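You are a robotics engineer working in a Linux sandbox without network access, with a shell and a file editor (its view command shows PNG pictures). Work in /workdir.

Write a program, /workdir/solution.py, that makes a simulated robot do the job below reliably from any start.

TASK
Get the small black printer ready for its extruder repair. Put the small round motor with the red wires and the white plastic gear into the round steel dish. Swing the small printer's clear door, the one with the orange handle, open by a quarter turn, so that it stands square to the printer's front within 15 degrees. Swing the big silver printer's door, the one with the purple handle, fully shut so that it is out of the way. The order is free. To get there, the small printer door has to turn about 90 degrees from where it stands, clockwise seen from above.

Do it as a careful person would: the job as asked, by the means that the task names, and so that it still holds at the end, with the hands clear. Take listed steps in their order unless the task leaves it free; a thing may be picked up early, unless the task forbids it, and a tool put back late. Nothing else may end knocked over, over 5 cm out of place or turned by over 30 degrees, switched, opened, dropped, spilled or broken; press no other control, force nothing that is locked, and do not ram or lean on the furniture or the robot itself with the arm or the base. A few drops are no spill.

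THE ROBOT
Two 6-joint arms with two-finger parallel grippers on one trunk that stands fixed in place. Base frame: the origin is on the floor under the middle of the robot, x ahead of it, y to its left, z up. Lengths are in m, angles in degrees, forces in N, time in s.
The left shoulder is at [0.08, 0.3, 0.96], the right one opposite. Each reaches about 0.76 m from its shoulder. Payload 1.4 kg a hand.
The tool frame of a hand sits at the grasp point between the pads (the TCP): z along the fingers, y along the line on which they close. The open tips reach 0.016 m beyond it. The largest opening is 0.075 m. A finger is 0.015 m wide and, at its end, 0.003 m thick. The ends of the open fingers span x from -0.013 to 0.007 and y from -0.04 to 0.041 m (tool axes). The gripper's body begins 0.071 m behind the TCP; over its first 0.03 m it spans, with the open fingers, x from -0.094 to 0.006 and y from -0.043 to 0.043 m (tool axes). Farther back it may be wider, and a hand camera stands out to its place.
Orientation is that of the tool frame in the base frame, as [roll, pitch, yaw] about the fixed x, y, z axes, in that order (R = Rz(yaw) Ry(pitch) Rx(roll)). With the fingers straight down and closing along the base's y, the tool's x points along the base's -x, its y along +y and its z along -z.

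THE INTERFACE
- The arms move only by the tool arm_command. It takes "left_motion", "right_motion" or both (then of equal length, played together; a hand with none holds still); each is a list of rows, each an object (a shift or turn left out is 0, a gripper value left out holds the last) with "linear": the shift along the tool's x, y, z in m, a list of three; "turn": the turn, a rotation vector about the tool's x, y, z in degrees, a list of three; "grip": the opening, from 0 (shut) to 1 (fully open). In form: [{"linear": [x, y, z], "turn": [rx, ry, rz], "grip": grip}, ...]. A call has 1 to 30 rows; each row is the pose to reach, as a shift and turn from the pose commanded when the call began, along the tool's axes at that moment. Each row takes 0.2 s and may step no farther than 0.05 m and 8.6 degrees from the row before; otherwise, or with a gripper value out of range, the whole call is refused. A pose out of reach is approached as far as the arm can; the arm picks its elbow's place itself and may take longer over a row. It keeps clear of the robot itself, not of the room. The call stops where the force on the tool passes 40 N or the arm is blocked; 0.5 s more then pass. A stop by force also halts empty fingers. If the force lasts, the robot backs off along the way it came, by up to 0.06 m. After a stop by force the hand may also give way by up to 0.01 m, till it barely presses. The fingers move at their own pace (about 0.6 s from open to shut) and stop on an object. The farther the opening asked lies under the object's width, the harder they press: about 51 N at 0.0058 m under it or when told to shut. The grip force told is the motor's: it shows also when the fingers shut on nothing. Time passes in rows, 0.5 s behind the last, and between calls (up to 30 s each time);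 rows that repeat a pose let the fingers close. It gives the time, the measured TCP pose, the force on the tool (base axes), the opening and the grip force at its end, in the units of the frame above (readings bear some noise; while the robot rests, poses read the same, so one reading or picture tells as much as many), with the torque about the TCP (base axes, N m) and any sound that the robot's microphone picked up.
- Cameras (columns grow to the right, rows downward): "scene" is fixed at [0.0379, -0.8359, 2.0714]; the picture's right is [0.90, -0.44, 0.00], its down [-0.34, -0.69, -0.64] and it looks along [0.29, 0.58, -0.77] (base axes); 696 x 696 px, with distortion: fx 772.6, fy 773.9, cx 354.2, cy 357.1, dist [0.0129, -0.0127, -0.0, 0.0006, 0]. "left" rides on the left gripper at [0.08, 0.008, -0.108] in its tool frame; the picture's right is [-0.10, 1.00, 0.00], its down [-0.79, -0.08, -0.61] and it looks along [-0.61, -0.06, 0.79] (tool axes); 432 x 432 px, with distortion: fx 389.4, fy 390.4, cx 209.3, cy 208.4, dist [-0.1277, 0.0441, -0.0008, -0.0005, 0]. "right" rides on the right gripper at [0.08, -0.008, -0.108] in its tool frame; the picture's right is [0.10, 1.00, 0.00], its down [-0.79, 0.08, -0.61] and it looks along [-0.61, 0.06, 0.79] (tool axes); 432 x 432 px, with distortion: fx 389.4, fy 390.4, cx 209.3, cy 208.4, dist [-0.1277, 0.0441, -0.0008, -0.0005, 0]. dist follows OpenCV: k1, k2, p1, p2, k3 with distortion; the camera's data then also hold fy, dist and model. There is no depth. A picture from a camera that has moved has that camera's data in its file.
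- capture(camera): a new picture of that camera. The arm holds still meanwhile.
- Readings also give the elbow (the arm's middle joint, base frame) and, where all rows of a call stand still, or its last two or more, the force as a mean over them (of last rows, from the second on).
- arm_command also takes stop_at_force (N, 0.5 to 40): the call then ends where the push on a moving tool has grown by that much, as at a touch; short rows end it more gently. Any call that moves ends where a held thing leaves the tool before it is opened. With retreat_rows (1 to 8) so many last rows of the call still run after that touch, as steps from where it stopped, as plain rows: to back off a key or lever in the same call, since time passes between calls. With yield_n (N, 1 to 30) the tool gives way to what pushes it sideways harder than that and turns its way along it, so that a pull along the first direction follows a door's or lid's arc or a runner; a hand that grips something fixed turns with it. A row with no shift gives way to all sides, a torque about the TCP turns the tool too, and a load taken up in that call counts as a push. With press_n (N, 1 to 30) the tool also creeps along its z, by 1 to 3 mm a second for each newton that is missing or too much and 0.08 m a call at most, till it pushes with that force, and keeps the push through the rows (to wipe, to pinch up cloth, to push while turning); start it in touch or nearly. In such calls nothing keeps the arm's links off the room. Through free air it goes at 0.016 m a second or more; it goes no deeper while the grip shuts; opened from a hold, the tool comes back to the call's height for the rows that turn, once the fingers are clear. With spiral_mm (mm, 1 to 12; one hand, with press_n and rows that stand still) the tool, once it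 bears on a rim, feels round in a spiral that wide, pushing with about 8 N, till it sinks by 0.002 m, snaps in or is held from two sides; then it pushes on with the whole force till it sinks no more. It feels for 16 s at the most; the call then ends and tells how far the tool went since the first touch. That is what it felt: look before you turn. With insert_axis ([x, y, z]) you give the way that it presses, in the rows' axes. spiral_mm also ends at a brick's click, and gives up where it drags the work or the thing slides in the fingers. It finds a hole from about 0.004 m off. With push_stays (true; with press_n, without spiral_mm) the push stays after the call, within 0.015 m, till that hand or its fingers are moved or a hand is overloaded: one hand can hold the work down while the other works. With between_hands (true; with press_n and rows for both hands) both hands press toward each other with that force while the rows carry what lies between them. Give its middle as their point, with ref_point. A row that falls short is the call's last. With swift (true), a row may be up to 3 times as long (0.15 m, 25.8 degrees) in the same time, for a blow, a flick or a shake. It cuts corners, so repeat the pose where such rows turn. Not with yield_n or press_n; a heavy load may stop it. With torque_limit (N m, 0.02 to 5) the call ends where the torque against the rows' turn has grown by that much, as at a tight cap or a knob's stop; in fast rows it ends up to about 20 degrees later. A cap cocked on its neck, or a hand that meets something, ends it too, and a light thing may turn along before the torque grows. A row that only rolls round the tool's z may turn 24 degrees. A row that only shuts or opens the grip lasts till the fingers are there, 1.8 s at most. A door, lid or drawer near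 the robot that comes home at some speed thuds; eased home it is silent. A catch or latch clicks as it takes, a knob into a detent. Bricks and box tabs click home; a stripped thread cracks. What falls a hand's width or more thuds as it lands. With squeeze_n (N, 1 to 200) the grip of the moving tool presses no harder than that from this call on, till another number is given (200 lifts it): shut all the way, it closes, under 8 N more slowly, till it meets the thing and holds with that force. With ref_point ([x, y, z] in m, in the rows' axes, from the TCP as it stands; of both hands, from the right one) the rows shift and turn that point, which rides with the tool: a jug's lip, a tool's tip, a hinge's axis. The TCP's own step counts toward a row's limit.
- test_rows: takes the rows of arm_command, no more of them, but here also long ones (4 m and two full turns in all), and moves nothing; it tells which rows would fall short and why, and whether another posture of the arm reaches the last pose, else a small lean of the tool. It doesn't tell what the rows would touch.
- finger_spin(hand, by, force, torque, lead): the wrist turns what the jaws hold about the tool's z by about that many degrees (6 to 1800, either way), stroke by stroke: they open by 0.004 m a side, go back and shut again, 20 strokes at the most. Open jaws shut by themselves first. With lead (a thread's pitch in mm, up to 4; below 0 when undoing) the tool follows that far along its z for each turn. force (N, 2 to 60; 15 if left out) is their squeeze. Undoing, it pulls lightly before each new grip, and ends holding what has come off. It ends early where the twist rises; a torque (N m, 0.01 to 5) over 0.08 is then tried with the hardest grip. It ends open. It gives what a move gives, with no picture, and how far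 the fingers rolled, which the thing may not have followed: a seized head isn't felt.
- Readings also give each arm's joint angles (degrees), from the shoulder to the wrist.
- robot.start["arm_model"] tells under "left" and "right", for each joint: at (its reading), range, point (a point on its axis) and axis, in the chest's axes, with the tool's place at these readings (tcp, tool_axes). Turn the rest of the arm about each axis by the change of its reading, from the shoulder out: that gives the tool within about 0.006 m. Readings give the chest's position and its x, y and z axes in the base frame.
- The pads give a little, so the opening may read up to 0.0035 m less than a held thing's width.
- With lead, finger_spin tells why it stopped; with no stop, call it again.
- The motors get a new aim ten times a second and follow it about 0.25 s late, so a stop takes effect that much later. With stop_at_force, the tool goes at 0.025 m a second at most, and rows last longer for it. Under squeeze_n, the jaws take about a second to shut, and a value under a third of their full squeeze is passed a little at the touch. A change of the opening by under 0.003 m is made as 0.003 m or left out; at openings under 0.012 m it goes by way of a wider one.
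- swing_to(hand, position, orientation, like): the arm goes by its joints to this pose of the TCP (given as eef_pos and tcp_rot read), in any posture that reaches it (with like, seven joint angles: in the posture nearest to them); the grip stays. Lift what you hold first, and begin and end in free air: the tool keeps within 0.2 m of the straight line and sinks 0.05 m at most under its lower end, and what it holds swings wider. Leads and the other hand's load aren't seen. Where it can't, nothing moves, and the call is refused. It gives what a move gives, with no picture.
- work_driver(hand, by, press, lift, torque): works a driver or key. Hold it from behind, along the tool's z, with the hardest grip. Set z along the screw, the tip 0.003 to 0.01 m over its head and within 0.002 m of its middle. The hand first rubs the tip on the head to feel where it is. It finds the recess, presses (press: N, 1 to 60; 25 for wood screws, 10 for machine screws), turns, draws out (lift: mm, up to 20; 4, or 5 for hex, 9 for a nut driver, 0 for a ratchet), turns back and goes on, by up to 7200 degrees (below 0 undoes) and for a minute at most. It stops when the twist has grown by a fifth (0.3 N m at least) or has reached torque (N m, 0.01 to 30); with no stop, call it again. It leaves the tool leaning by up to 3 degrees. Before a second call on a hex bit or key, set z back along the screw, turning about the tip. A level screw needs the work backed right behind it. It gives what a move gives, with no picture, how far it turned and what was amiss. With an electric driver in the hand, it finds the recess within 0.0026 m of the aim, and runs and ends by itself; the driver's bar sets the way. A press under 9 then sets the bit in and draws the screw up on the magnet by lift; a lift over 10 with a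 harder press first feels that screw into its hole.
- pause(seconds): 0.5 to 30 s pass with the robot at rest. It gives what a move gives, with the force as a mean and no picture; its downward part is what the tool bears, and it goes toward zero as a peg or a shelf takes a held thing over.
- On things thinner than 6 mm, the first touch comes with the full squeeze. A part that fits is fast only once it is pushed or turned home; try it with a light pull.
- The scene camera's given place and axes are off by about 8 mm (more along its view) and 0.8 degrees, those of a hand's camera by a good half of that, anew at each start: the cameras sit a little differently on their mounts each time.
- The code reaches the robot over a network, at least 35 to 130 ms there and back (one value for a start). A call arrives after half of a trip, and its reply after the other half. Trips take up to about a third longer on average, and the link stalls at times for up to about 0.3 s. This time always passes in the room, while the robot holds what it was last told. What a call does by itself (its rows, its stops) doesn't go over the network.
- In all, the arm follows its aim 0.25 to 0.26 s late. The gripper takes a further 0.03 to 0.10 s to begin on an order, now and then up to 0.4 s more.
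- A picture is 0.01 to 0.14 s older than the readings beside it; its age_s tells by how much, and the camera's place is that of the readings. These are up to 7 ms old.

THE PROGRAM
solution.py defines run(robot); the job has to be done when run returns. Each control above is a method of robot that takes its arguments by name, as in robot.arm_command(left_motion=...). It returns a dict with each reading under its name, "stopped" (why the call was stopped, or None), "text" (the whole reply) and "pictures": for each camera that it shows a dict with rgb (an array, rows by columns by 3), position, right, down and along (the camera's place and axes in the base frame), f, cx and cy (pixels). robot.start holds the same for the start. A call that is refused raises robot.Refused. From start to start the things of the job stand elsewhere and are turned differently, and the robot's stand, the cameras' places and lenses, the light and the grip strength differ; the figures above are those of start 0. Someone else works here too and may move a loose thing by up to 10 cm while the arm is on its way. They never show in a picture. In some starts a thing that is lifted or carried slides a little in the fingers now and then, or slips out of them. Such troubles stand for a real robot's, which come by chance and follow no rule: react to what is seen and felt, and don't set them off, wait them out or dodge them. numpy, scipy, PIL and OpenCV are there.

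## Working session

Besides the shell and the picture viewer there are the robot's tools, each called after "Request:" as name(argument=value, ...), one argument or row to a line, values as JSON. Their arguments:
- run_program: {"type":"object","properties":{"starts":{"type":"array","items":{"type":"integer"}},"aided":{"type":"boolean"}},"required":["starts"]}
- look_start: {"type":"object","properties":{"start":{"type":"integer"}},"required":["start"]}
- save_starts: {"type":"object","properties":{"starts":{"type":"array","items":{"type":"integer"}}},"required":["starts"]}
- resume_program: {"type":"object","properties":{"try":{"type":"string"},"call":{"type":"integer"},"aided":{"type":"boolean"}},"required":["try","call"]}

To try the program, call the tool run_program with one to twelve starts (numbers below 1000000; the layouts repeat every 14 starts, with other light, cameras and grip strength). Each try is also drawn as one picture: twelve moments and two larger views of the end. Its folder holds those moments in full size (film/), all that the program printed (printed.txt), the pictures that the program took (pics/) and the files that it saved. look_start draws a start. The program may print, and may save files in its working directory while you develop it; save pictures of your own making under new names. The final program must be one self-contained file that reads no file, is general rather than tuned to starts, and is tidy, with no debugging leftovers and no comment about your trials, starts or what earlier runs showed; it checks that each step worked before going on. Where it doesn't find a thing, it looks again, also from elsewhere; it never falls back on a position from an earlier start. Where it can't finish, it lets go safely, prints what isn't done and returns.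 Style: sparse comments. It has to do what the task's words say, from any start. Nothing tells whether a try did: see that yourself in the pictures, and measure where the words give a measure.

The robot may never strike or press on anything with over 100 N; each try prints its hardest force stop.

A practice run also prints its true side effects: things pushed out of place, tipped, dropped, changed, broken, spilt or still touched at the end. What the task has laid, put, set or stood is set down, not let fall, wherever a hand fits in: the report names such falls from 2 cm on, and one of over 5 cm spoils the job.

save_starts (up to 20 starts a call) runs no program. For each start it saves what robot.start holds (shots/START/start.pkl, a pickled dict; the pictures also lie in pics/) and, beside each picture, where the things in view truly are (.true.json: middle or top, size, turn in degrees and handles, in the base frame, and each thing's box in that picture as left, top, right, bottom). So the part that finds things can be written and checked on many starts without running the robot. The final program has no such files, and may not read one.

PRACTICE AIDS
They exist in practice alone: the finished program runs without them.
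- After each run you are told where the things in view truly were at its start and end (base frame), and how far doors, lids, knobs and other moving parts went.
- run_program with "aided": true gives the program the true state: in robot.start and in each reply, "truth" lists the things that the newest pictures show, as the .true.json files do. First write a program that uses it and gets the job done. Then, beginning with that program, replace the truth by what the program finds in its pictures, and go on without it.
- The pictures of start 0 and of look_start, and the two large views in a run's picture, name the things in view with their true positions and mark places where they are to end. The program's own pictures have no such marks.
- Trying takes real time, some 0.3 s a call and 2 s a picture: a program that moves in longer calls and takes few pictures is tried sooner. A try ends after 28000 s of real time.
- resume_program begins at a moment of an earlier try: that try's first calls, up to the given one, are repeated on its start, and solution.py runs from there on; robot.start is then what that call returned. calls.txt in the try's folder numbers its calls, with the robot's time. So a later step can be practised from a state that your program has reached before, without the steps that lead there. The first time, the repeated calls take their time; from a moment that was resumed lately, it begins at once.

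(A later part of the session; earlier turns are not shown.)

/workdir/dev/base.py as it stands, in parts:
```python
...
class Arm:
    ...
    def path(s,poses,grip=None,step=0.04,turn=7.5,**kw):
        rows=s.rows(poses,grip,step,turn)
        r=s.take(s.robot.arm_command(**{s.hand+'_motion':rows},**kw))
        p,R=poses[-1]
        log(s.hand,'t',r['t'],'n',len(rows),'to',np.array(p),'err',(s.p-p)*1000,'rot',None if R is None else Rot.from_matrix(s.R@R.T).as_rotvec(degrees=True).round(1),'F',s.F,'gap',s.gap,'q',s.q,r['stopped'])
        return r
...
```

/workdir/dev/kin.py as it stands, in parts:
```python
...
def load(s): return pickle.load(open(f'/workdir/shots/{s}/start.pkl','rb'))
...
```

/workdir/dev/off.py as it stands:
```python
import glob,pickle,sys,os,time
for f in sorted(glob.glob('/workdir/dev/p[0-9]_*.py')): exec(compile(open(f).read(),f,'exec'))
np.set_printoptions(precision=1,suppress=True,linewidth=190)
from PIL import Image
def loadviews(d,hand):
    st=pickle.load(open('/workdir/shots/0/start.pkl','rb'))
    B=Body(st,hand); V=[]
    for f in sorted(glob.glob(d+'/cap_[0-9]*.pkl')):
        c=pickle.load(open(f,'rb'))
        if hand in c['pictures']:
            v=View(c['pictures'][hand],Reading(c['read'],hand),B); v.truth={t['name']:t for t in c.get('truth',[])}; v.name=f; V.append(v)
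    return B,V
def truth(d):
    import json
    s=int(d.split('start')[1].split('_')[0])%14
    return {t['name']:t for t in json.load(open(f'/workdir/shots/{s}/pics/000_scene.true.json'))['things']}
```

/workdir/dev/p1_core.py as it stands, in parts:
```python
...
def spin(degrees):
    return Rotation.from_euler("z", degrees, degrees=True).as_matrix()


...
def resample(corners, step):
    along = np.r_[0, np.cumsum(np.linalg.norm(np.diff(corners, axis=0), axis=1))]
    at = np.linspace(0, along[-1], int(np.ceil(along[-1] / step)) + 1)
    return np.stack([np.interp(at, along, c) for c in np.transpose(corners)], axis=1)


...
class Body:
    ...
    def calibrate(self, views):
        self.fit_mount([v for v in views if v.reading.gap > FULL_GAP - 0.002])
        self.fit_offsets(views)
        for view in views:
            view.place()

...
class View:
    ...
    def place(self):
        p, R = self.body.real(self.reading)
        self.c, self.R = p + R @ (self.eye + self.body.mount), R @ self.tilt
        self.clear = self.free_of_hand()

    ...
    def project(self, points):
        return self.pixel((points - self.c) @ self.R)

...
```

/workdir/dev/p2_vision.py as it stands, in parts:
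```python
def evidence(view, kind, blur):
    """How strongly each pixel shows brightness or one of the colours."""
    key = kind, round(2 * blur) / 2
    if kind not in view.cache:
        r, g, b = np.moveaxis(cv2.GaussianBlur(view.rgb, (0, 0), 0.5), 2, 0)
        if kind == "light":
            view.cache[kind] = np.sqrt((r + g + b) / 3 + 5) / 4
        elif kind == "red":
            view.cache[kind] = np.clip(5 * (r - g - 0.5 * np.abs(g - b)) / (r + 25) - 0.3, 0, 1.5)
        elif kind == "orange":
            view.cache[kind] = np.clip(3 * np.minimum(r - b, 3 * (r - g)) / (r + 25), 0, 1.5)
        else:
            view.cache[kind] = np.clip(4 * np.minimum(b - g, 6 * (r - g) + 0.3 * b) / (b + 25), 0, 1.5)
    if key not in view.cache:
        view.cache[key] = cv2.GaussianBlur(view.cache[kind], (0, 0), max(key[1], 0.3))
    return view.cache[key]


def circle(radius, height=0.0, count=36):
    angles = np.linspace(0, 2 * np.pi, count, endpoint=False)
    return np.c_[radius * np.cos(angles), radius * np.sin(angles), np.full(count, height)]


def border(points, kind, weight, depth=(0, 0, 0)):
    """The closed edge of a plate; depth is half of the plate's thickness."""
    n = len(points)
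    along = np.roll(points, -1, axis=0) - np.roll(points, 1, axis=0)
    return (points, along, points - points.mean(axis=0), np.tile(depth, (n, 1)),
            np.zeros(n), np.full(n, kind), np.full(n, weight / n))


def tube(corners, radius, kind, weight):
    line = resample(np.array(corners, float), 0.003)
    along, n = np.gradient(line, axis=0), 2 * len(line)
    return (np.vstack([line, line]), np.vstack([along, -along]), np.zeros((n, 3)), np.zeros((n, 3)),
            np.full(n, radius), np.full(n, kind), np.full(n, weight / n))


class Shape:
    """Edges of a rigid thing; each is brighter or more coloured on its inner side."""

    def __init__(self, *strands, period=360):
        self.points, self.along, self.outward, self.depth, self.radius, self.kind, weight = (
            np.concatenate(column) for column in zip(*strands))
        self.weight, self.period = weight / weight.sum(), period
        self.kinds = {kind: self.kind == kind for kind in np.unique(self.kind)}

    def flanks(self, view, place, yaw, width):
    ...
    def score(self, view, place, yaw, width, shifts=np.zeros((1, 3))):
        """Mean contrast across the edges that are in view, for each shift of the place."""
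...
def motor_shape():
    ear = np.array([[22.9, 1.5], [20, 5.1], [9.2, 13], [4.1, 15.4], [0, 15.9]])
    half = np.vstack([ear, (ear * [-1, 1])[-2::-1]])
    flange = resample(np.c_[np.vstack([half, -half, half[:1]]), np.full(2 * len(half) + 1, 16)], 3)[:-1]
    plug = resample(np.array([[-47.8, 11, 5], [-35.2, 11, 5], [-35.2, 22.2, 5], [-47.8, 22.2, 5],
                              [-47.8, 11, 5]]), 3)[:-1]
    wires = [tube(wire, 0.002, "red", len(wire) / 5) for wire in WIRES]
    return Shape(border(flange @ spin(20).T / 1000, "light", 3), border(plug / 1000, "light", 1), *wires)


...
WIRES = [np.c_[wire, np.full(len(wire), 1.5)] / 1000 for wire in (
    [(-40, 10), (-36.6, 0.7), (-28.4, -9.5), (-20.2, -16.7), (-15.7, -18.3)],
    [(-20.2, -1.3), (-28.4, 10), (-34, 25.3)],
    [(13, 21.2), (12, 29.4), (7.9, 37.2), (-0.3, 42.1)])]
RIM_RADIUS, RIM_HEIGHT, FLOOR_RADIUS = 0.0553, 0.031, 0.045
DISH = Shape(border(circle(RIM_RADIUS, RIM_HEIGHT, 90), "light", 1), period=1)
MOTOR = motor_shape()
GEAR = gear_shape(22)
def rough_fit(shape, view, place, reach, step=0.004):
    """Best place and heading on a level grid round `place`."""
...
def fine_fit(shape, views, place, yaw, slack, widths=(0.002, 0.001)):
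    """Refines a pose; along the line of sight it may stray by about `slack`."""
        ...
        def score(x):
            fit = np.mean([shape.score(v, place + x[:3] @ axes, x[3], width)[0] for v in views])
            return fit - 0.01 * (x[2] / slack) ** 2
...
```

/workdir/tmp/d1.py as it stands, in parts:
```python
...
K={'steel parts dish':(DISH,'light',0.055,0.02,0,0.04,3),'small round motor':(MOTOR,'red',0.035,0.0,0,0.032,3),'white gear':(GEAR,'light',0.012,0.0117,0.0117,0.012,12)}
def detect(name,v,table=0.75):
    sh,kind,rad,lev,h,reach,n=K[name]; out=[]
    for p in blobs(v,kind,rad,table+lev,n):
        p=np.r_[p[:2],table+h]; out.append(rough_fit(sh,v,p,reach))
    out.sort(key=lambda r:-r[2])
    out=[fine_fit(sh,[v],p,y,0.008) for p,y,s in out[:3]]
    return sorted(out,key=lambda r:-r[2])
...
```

View /workdir/tmp/a.png

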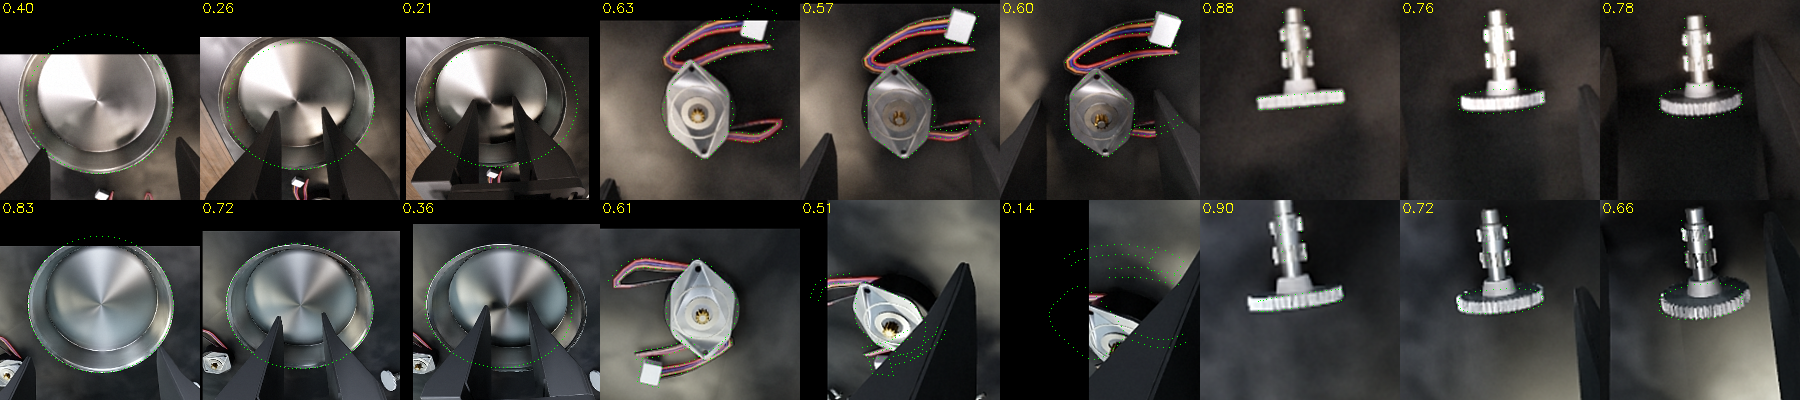

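```bash
cd /workdir && cat >> dev/off.py <<'E'
def calibrated(d,hand,n):
    key=f'/workdir/tmp/cal_{d.replace("/","_")}_{hand}_{n}.pkl'; B,V=loadviews(d,hand)
    if os.path.exists(key): B.offsets,B.mount=pickle.load(open(key,'rb'))
    else: B.calibrate(V[:n]); pickle.dump((B.offsets,B.mount),open(key,'wb'))
    for v in V: v.place()
    return B,V
def crop(v,sh,p,y,half,size=200,txt=''):
    u=v.project(p); s=half*v.f/np.linalg.norm(v.c-p); k=size/2/s
    M=np.array([[k,0,size/2-u[0]*k],[0,k,size/2-u[1]*k]])
    a=cv2.warpAffine(v.rgb,M,(size,size),flags=cv2.INTER_CUBIC).clip(0,255).astype(np.uint8)
    if sh is not None:
        for q in v.project(sh.flanks(v,p,y,0)[0]): cv2.circle(a,tuple(np.round(M@np.r_[q,1]).astype(int)),0,(0,255,0),-1)
    cv2.putText(a,txt,(2,12),0,0.45,(255,255,0)); return a
def sheet(ims,cols,out='/workdir/tmp/a.png'):
    ims=ims+[0*ims[0]]*(-len(ims)%cols); Image.fromarray(np.vstack([np.hstack(ims[i:i+cols]) for i in range(0,len(ims),cols)])).save(out)
E
cat > tmp/d5.py <<'E'
__name__='x'; exec(open('tmp/d1.py').read())
def mshape(sf,hf,hp,hw,ey=1,rw=.002):
    ear = np.array([[22.9, 1.5], [20, 5.1], [9.2, 13], [4.1, 15.4], [0, 15.9]])*sf*[1,ey]
    half = np.vstack([ear, (ear * [-1, 1])[-2::-1]])
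    flange = resample(np.c_[np.vstack([half, -half, half[:1]]), np.full(2 * len(half) + 1, hf)], 3)[:-1]
    plug = resample(np.array([[-47.8, 11, hp], [-35.2, 11, hp], [-35.2, 22.2, hp], [-47.8, 22.2, hp],[-47.8, 11, hp]]), 3)[:-1]
    wires = [tube(wire*[1,1,0]+[0,0,hw/1000], rw, "red", len(wire) / 5) for wire in WIRES]
    return Shape(border(flange @ spin(20).T / 1000, "light", 3), border(plug / 1000, "light", 1), *wires)
S=[]
for d,n,ks in (('runs/003_start0',7,(8,11,13,14)),('runs/005_start11',9,(6,7,8)),('runs/005_start7',9,(6,7,8)),('runs/006_start4',6,(9,10,11))):
    B,V=calibrated(d,'left',n)
    for k in ks: S.append((V[k],*detect('small round motor',V[k])[0][:2]))
for a in ((1,16,5,1.5),(1.02,14,5,1.5),(1.02,12,5,1.5),(1.04,12,5,1.5),(1.04,14,5,1.5),(1.02,14,4,1.5),(1.02,14,5,3),(1.02,14,5,1.5,0.95),(1.02,14,5,1.5,0.9),(1.02,14,5,1.5,1,.0026)):
    sh=mshape(*a)
    R=[fine_fit(sh,[v],p,y,0.03) for v,p,y in S]; print(a,round(np.mean([r[2] for r in R]),3),round(np.mean([r[0][2] for r in R])*1000,1),np.array([r[0][2] for r in R[-3:]])*1000)
for d,n,ks in (('runs/003_start0',7,range(18,23)),('runs/003_start11',7,range(18,23)),('runs/006_start4',6,(12,13,14)),('runs/006_start10',6,(12,13,14))):
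    B,V=calibrated(d,'left',n); print(d,*[f"{p*1000} {s:.2f}" for k in ks for p,y,s in [fine_fit(GEAR,[V[k]],*detect('white gear',V[k])[0][:2],0.03)]])
B,V=calibrated('runs/006_start4','left',6); ims=[V[k].rgb.astype(np.uint8) for k in (3,6,7)]
B,V=calibrated('runs/006_start10','left',6); ims+=[V[k].rgb.astype(np.uint8) for k in (7,)]
sheet(ims,4)
E
python3 tmp/d5.py
```

```text
(1, 16, 5, 1.5) 0.604 751.4 [745.7 749.8 751.2]
(1.02, 14, 5, 1.5) 0.626 751.6 [743.9 749.8 752.6]
(1.02, 12, 5, 1.5) 0.619 752.4 [740.3 749.8 754.5]
(1.04, 12, 5, 1.5) 0.618 752.2 [747.  749.8 753.8]
(1.04, 14, 5, 1.5) 0.623 751.2 [745.9 749.8 751.9]
(1.02, 14, 4, 1.5) 0.629 751.8 [743.9 751.1 752.5]
(1.02, 14, 5, 3) 0.625 750.9 [744.8 743.5 752.4]
(1.02, 14, 5, 1.5, 0.95) 0.617 752.4 [746.5 749.8 753.4]
(1.02, 14, 5, 1.5, 0.9) 0.594 752.8 [743.7 749.8 754.4]
(1.02, 14, 5, 1.5, 1, 0.0026) 0.65 749.7 [742.2 746.7 751.1]
runs/003_start0 [257.5 295.7 773.3] 0.94 [257.8 296.1 771.1] 0.94 [259.1 297.5 771.1] 0.89 [262.3 296.5 761. ] 0.92 [256.3 294.4 774.7] 0.92
runs/003_start11 [344.7 289.  765.3] 0.92 [343.8 288.3 766.5] 0.91 [350.1 282.  755.9] 0.86 [343.7 288.2 766.4] 0.95 [342.8 288.2 770.6] 0.91
runs/006_start4 [367.2 405.6 786.8] 0.69 [234.8 323.3 758. ] 0.77 [229.7 323.  763.8] 0.77
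runs/006_start10 [372.8 344.9 732.2] 0.89 [363.7 357.8 762.2] 0.74 [371.5 344.1 745.3] 0.66
```

View /workdir/tmp/a.png

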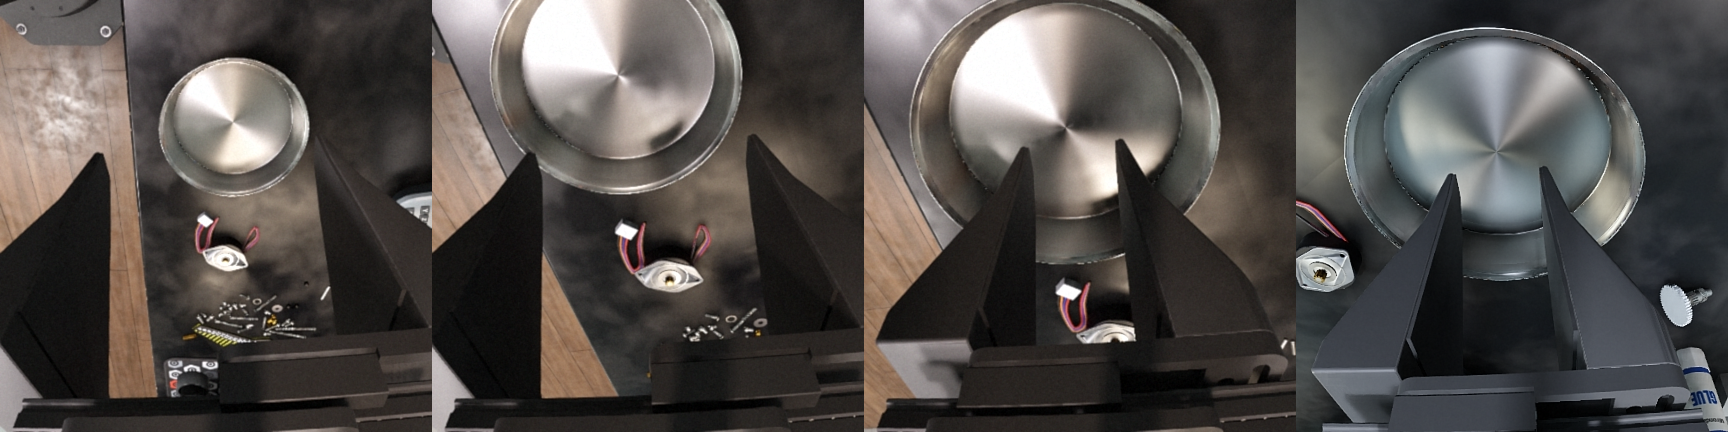

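```bash
cd /workdir && python3 - <<'E'
s=open('dev/p2_vision.py').read()
s=s.replace("""        elif kind == "red":""","""        elif kind == "edge":
            view.cache[kind] = 2 * np.tanh(6 * np.hypot(*np.gradient(evidence(view, "light", 0.5))))
        elif kind == "red":""")
s=s.replace("""        elif kind == "orange":""","""        elif kind == "blue":
            view.cache[kind] = np.clip(4 * np.minimum(b - r, 3 * (g - r)) / (b + 25) - 0.7, 0, 1.5)
        elif kind == "orange":""")
s=s.replace("""fit = np.mean([shape.score(v, place + x[:3] @ axes, x[3], width)[0] for v in views])""","""fit = np.mean([shape.score(v, place, x[3], width, x[None, :3] @ axes)[0] for v in views])""")
s=s.replace("""    ear = np.array([[22.9, 1.5], [20, 5.1], [9.2, 13], [4.1, 15.4], [0, 15.9]])""","""    ear = np.array([[23.4, 1.5], [20.4, 5.2], [9.4, 13.3], [4.2, 15.7], [0, 16.2]])""").replace("2 * len(half) + 1, 16)","2 * len(half) + 1, 14)").replace('tube(wire, 0.002, "red"','tube(wire, 0.0026, "red"')
s=s.replace("""def tube(corners, radius, kind, weight):
    line = resample(np.array(corners, float), 0.003)""","""def tube(corners, radius, kind, weight, step=0.003):
    line = resample(np.array(corners, float), step)""")
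open('dev/p2_vision.py','w').write(s)
E
cat > tmp/d6.py <<'E'
__name__='x'; exec(open('tmp/d1.py').read())
def ring(r,h,w,rad=0.0003): c=circle(r,h,60); return tube(np.vstack([c,c[:1]]),rad,'edge',w,0.006)
def dshape(fr,fh,rr=0.0553,wl=1): return Shape(border(circle(0.0556, RIM_HEIGHT, 60), "light", wl),ring(rr,RIM_HEIGHT,1),ring(fr,fh,1),period=1)
S=[]
for d,n,ks in (('runs/003_start0',7,(0,2,5,16,17)),('runs/005_start11',9,(0,3)),('runs/005_start7',9,(3,4)),('runs/005_start12',9,(0,2)),('runs/006_start4',6,(3,6,7,8)),('runs/006_start10',6,(3,6,7,8))):
    B,V=calibrated(d,'left',n)
    for k in ks: S.append((V[k],np.r_[truth(d)['steel parts dish']['centre'][:2],0.75]))
best=None
for a in ((.045,0),(.045,.003),(.044,0),(.044,.003),(.044,.006),(.043,.003),(.043,.006),(.043,.009),(.042,.009),(.046,0)):
    sh=dshape(*a)
    R=[fine_fit(sh,[v],*rough_fit(sh,v,p,0.02)[:2],0.02,(0.003,0.0015)) for v,p in S]; m=np.mean([r[2] for r in R]); print(a,round(m,3),np.array([r[0][2]-.75 for r in R])*1000)
    if best is None or m>best[0]: best=m,sh,R
sheet([crop(v,best[1],r[0],0,0.075,250,f'{r[2]:.2f}') for (v,p),r in zip(S,best[2])],7)
E
python3 tmp/d6.py
```

```text
(0.045, 0) 0.443 [ 6.6  7.4  6.1  4.9  4.1 -3.2 -5.9 -5.4 -3.7  2.6  2.6  3.3  4.4  0.1 -0.5 -5.7 -6.4 -0.2 -1.2]
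(0.045, 0.003) 0.447 [ 6.9  7.9  5.7  4.7  3.9 -2.9 -5.7 -5.8 -4.3  2.3  2.6  3.5  4.   0.1 -2.6 -6.  -6.4 -7.7 -2. ]
(0.044, 0) 0.425 [ 6.7  7.4  6.3  4.2  3.8 -2.6 -6.7 -5.3 -3.3  2.5  2.4  3.5 -0.6 -0.4 -0.1 -5.7 -6.7  1.1 -4.2]
(0.044, 0.003) 0.437 [ 6.1  7.7  6.   4.   3.8 -2.4 -5.9 -5.4 -3.   1.8  2.9  3.7  5.   2.5 -0.6 -5.8 -6.4 -7.6 -1.1]
(0.044, 0.006) 0.429 [ 6.2  8.1  5.7  3.5  3.1 -3.1 -3.7 -5.7 -4.5  1.5  2.3  3.3  4.5  3.5 -2.8 -6.3 -6.5 -7.5 -7.4]
(0.043, 0.003) 0.436 [ 6.6  7.3  6.7  3.5  3.5 -2.7 -5.3 -5.2 -3.2  1.8  2.7  3.6  6.7 -0.3  0.1 -5.7 -6.3 -7.6 -5.1]
(0.043, 0.006) 0.427 [ 6.3  7.2  6.5  3.7  3.8 -2.6 -4.  -5.6 -2.4  1.7  2.4  3.3  6.   2.5 -1.3 -6.  -6.  -7.4 -6.3]
(0.043, 0.009) 0.422 [ 6.3  6.3  6.   3.8  3.9 -3.5 -5.8 -6.  -3.7  1.4  2.   2.8 -0.6  0.7 -2.6 -6.  -5.9 -7.6 -4.8]
(0.042, 0.009) 0.406 [ 6.7  7.4  6.8  4.   4.2 -2.4 -7.6 -5.8 -2.6  1.8  3.   3.2  6.7  3.5 -2.2 -6.  -6.3  0.2  0.2]
(0.046, 0) 0.459 [  6.4   6.8   6.8   4.2   4.   -3.   -7.2  -5.6  -4.6   2.5   1.8   3.7   2.7   0.1  -1.9  -6.2  -6.3  -7.8 -10.5]
```

View /workdir/tmp/a.png

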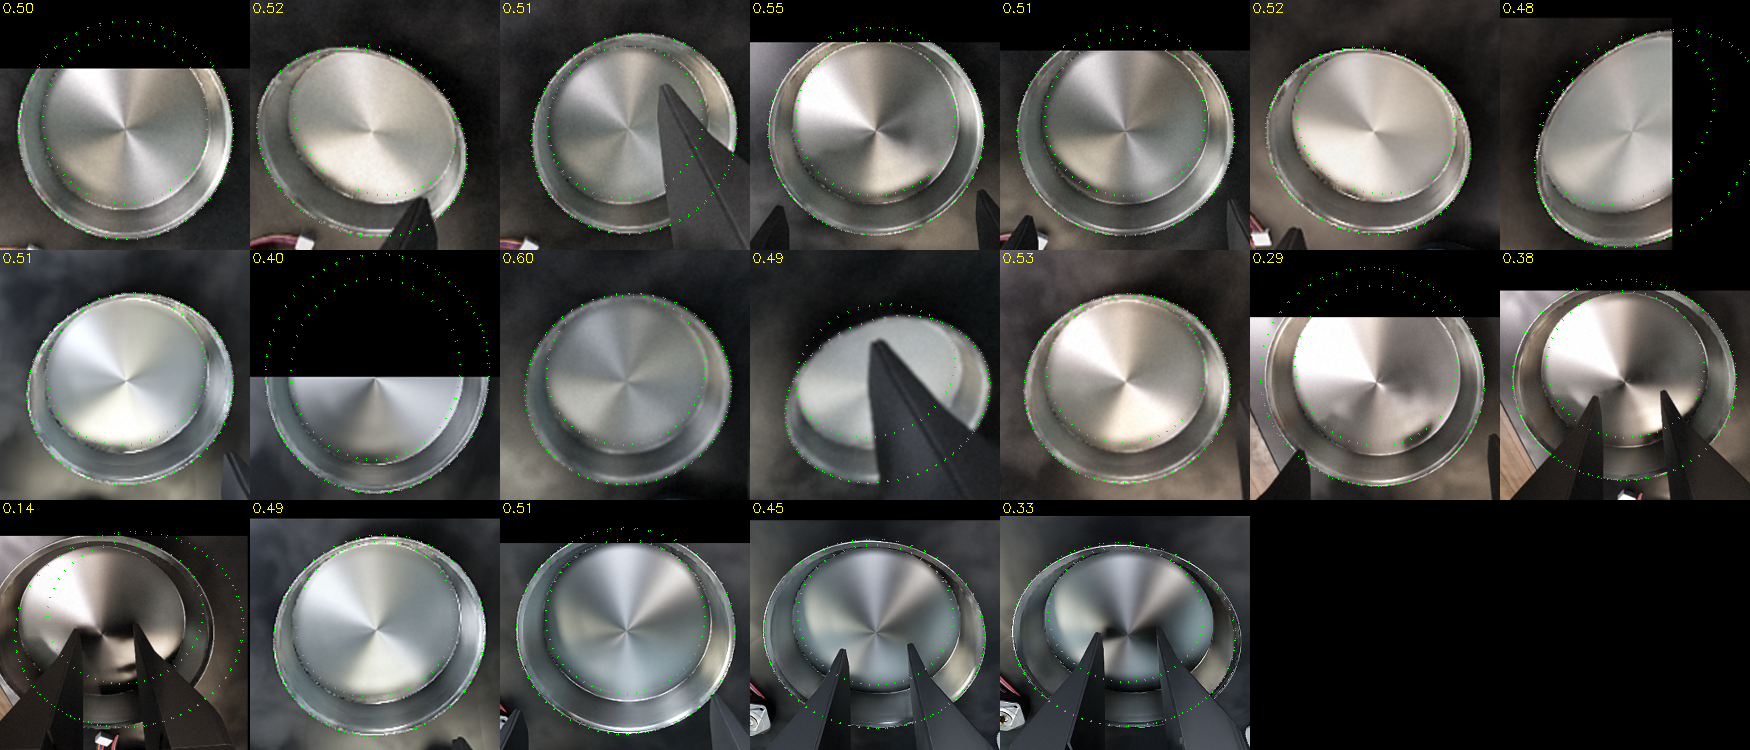

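```bash
cd /workdir && sed -i 's/^for a in ((.045,0).*/for a in ((.047,.006),(.048,.006),(.047,.008),(.048,.008),(.049,.008),(.047,.010),(.048,.010),(.049,.010),(.048,.012),(.048,.009,.0548)):/' tmp/d6.py && python3 tmp/d6.py
```

```text
(0.047, 0.006) 0.536 [  6.1   6.2   7.    4.4   4.5  -2.3  -4.8  -5.5  -5.8   2.6   2.9   3.4   0.2   0.5  -1.7  -5.4  -5.8  -7.2 -10.3]
(0.048, 0.006) 0.521 [ 5.9  6.3  5.4  2.5  2.8 -4.1 -4.  -5.6 -4.   1.7  1.8  4.3 -1.  -0.5 -2.8 -7.  -6.7 -7.3 -7.7]
(0.047, 0.008) 0.566 [  5.7   5.8   6.    3.6   4.   -3.2  -7.1  -6.2  -4.1   2.    1.3   3.1  -0.3   0.1  -2.3  -6.2  -6.4  -7.4 -10.4]
(0.048, 0.008) 0.501 [ 6.2  5.9  5.   1.9  2.2 -5.1 -7.6 -6.  -3.2  1.3 -0.1  3.1 -1.5 -1.2  1.4 -7.6 -7.1 -7.8 -8.3]
(0.049, 0.008) 0.424 [ 6.4  6.3  5.8  0.3  3.6 -5.3 -8.1 -5.9 -3.6  1.8  1.1  3.4  0.8 -2.6  1.1 -5.7 -7.2 -7.8 -9.9]
(0.047, 0.01) 0.549 [  5.4   5.5   5.3   2.9   3.3  -4.1  -8.1  -6.8  -3.8   1.4   0.5   2.6  -0.9  -0.6  -2.9  -6.8  -6.7  -7.5 -10.7]
(0.048, 0.01) 0.451 [  6.1   6.3   5.1   2.2   2.5  -4.9 -10.5  -6.6  -3.2   0.4  -1.6   2.   -1.9  -1.6  -0.9  -6.   -7.3  -7.7  -8. ]
(0.049, 0.01) 0.409 [  6.5   7.4   7.    2.3   3.8  -2.9  -4.7  -4.9  -4.5   3.5  -2.7   4.   -3.2  -8.4  -1.4  -6.   -7.1  -8.  -10.1]
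(0.048, 0.012) 0.442 [ 5.9  7.1  6.   3.6  3.3 -2.8 -5.6 -5.9 -3.1  1.8 -1.1  2.9 -1.1 -5.2 -1.  -5.8 -7.  -7.8 -9.6]
(0.048, 0.009, 0.0548) 0.44 [ 8.6  7.9  7.4  1.9  1.5 -2.6 -6.4 -3.8 -0.9  2.7  1.1  5.5 -0.3 -0.8  2.3 -4.5 -5.9 -7.  -7.4]
```

View /workdir/tmp/a.png

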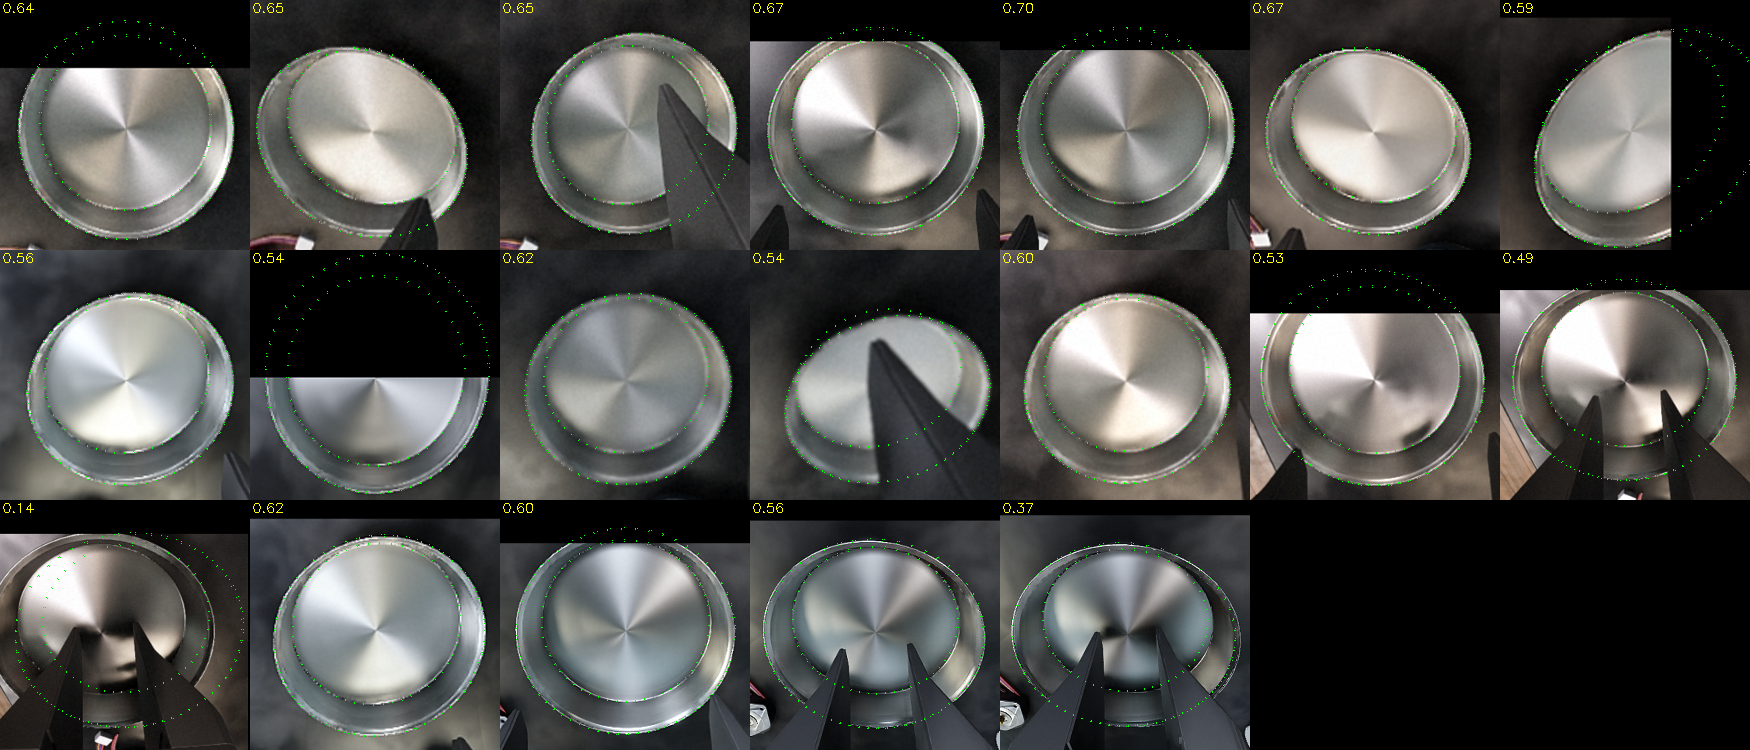

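```bash
cd /workdir && python3 - <<'E'
s=open('dev/p2_vision.py').read()
s=s.replace("""RIM_RADIUS, RIM_HEIGHT, FLOOR_RADIUS = 0.0553, 0.031, 0.045
DISH = Shape(border(circle(RIM_RADIUS, RIM_HEIGHT, 90), "light", 1), period=1)
""","""RIM_RADIUS, RIM_HEIGHT, FLOOR_RADIUS, FLOOR_HEIGHT = 0.0555, 0.031, 0.0468, 0.009
DISH = Shape(border(circle(RIM_RADIUS, RIM_HEIGHT, 60), "light", 1),
             seam(RIM_RADIUS, RIM_HEIGHT), seam(FLOOR_RADIUS, FLOOR_HEIGHT), period=1)
""")
s=s.replace("""class Shape:""","""def seam(radius, height):
    ring = circle(radius, height, 60)
    return tube(np.vstack([ring, ring[:1]]), 0.0003, "edge", 1, 0.006)


class Shape:""")
open('dev/p2_vision.py','w').write(s)
E
cat > tmp/d7.py <<'E'
__name__='x'; exec(open('tmp/d1.py').read())
for d,n,km,kg in (('runs/003_start0',7,(7,8,11,13,14),range(18,23)),('runs/003_start11',7,(7,8,11,13,14),range(18,23)),('runs/005_start11',9,(6,7,8),()),('runs/005_start7',9,(6,7,8),()),('runs/005_start9',9,(6,7,8),()),('runs/006_start4',6,(9,10,11),(12,13,14)),('runs/006_start10',6,(9,),(12,13,14))):
    B,V=calibrated(d,'left',n); T=truth(d)
    D=[r for v in V[:6] for r in detect('steel parts dish',v)[:1] if r[2]>0.45]; D=[fine_fit(DISH,[v],*r[:2],0.03,(0.003,0.0015)) for v in V[:6] for r in detect('steel parts dish',v)[:1] if r[2]>0.4]
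    lev=np.median([r[0][2] for r in D]); print(d,'dish',np.array([r[0][2] for r in D])*1000)
    for name,ks in (('small round motor',km),('white gear',kg)):
        sh=K[name][0]; c=np.r_[T[name]['centre'][:2],lev+K[name][4]]
        print('   ',name,*[f"{(p-c)*1000} {s:.2f}" for k in ks for p,y,s in [fine_fit(sh,[V[k]],*rough_fit(sh,V[k],c,0.036)[:2],0.03)]])
E
python3 tmp/d7.py
```

```text
runs/003_start0 dish [755.3 756.  754.8 756.6 755.4]
    small round motor [  3.1 -11.6   1.4] 0.76 [ 5.5 -9.6  2. ] 0.74 [  5.7 -10.1  -0.6] 0.71 [  5.6 -11.9   2.7] 0.75 [  5.5 -11.    1.5] 0.71
    white gear [-9.6 12.7  6.3] 0.94 [-9.2 13.1  3.8] 0.94 [-7.9 14.5  4. ] 0.89 [-4.8 13.5 -5.9] 0.92 [-10.8  11.4   7.6] 0.92
runs/003_start11 dish [754.6 754.1 754.1 755.5 753.4]
    small round motor [  2. -18.   5.] 0.75 [  5.2 -17.6   3. ] 0.72 [  5.3 -17.7   1.1] 0.75 [  4.  -18.5   3.6] 0.77 [  5.7 -19.4   2.5] 0.74
    white gear [ 16.6 -14.   -0.4] 0.92 [ 15.9 -14.7   0.7] 0.91 [ 23.5 -22.7 -12.9] 0.85 [ 15.7 -14.8   0.7] 0.95 [ 14.9 -14.8   4.9] 0.91
runs/005_start11 dish [746.4 751.2 743.7 741.2 744.9]
    small round motor [ -1.8 -18.5   0. ] 0.73 [  0.2 -19.3   3.9] 0.76 [  2.3 -19.4   4. ] 0.75
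    white gear
runs/005_start7 dish [744.8 745.  743.3 744.2 743.5]
    small round motor [-24.5  -3.1   1.3] 0.71 [-23.3  -3.2   1.6] 0.65 [-21.8  -2.8   1.2] 0.74
    white gear
runs/005_start9 dish [747.6 745.9 747.1 749.2]
    small round motor [-3.9 11.6  0.3] 0.70 [-2.2 11.4 -0.3] 0.73 [-2.  13.8  0.6] 0.76
    white gear
runs/006_start4 dish [757.  755.4 752.4 751.5 750.7]
    small round motor [  4.8 -13.7   2.8] 0.74 [  4.  -15.    0.2] 0.71 [  4.  -14.9  -1.1] 0.71
    white gear [ 0.4  2.  -0.8] 0.89 [ 1.6  0.9 -4.5] 0.76 [-2.3  1.  -0.3] 0.77
runs/006_start10 dish [742.5 741.1 743.2 751.6 746.7]
    small round motor [-7.9 14.9  4.2] 0.63
    white gear [ 10.9 -19.2 -23. ] 0.86 [ 1.8 -6.3  7.3] 0.74 [  8.6 -17.4  -7.1] 0.63
```

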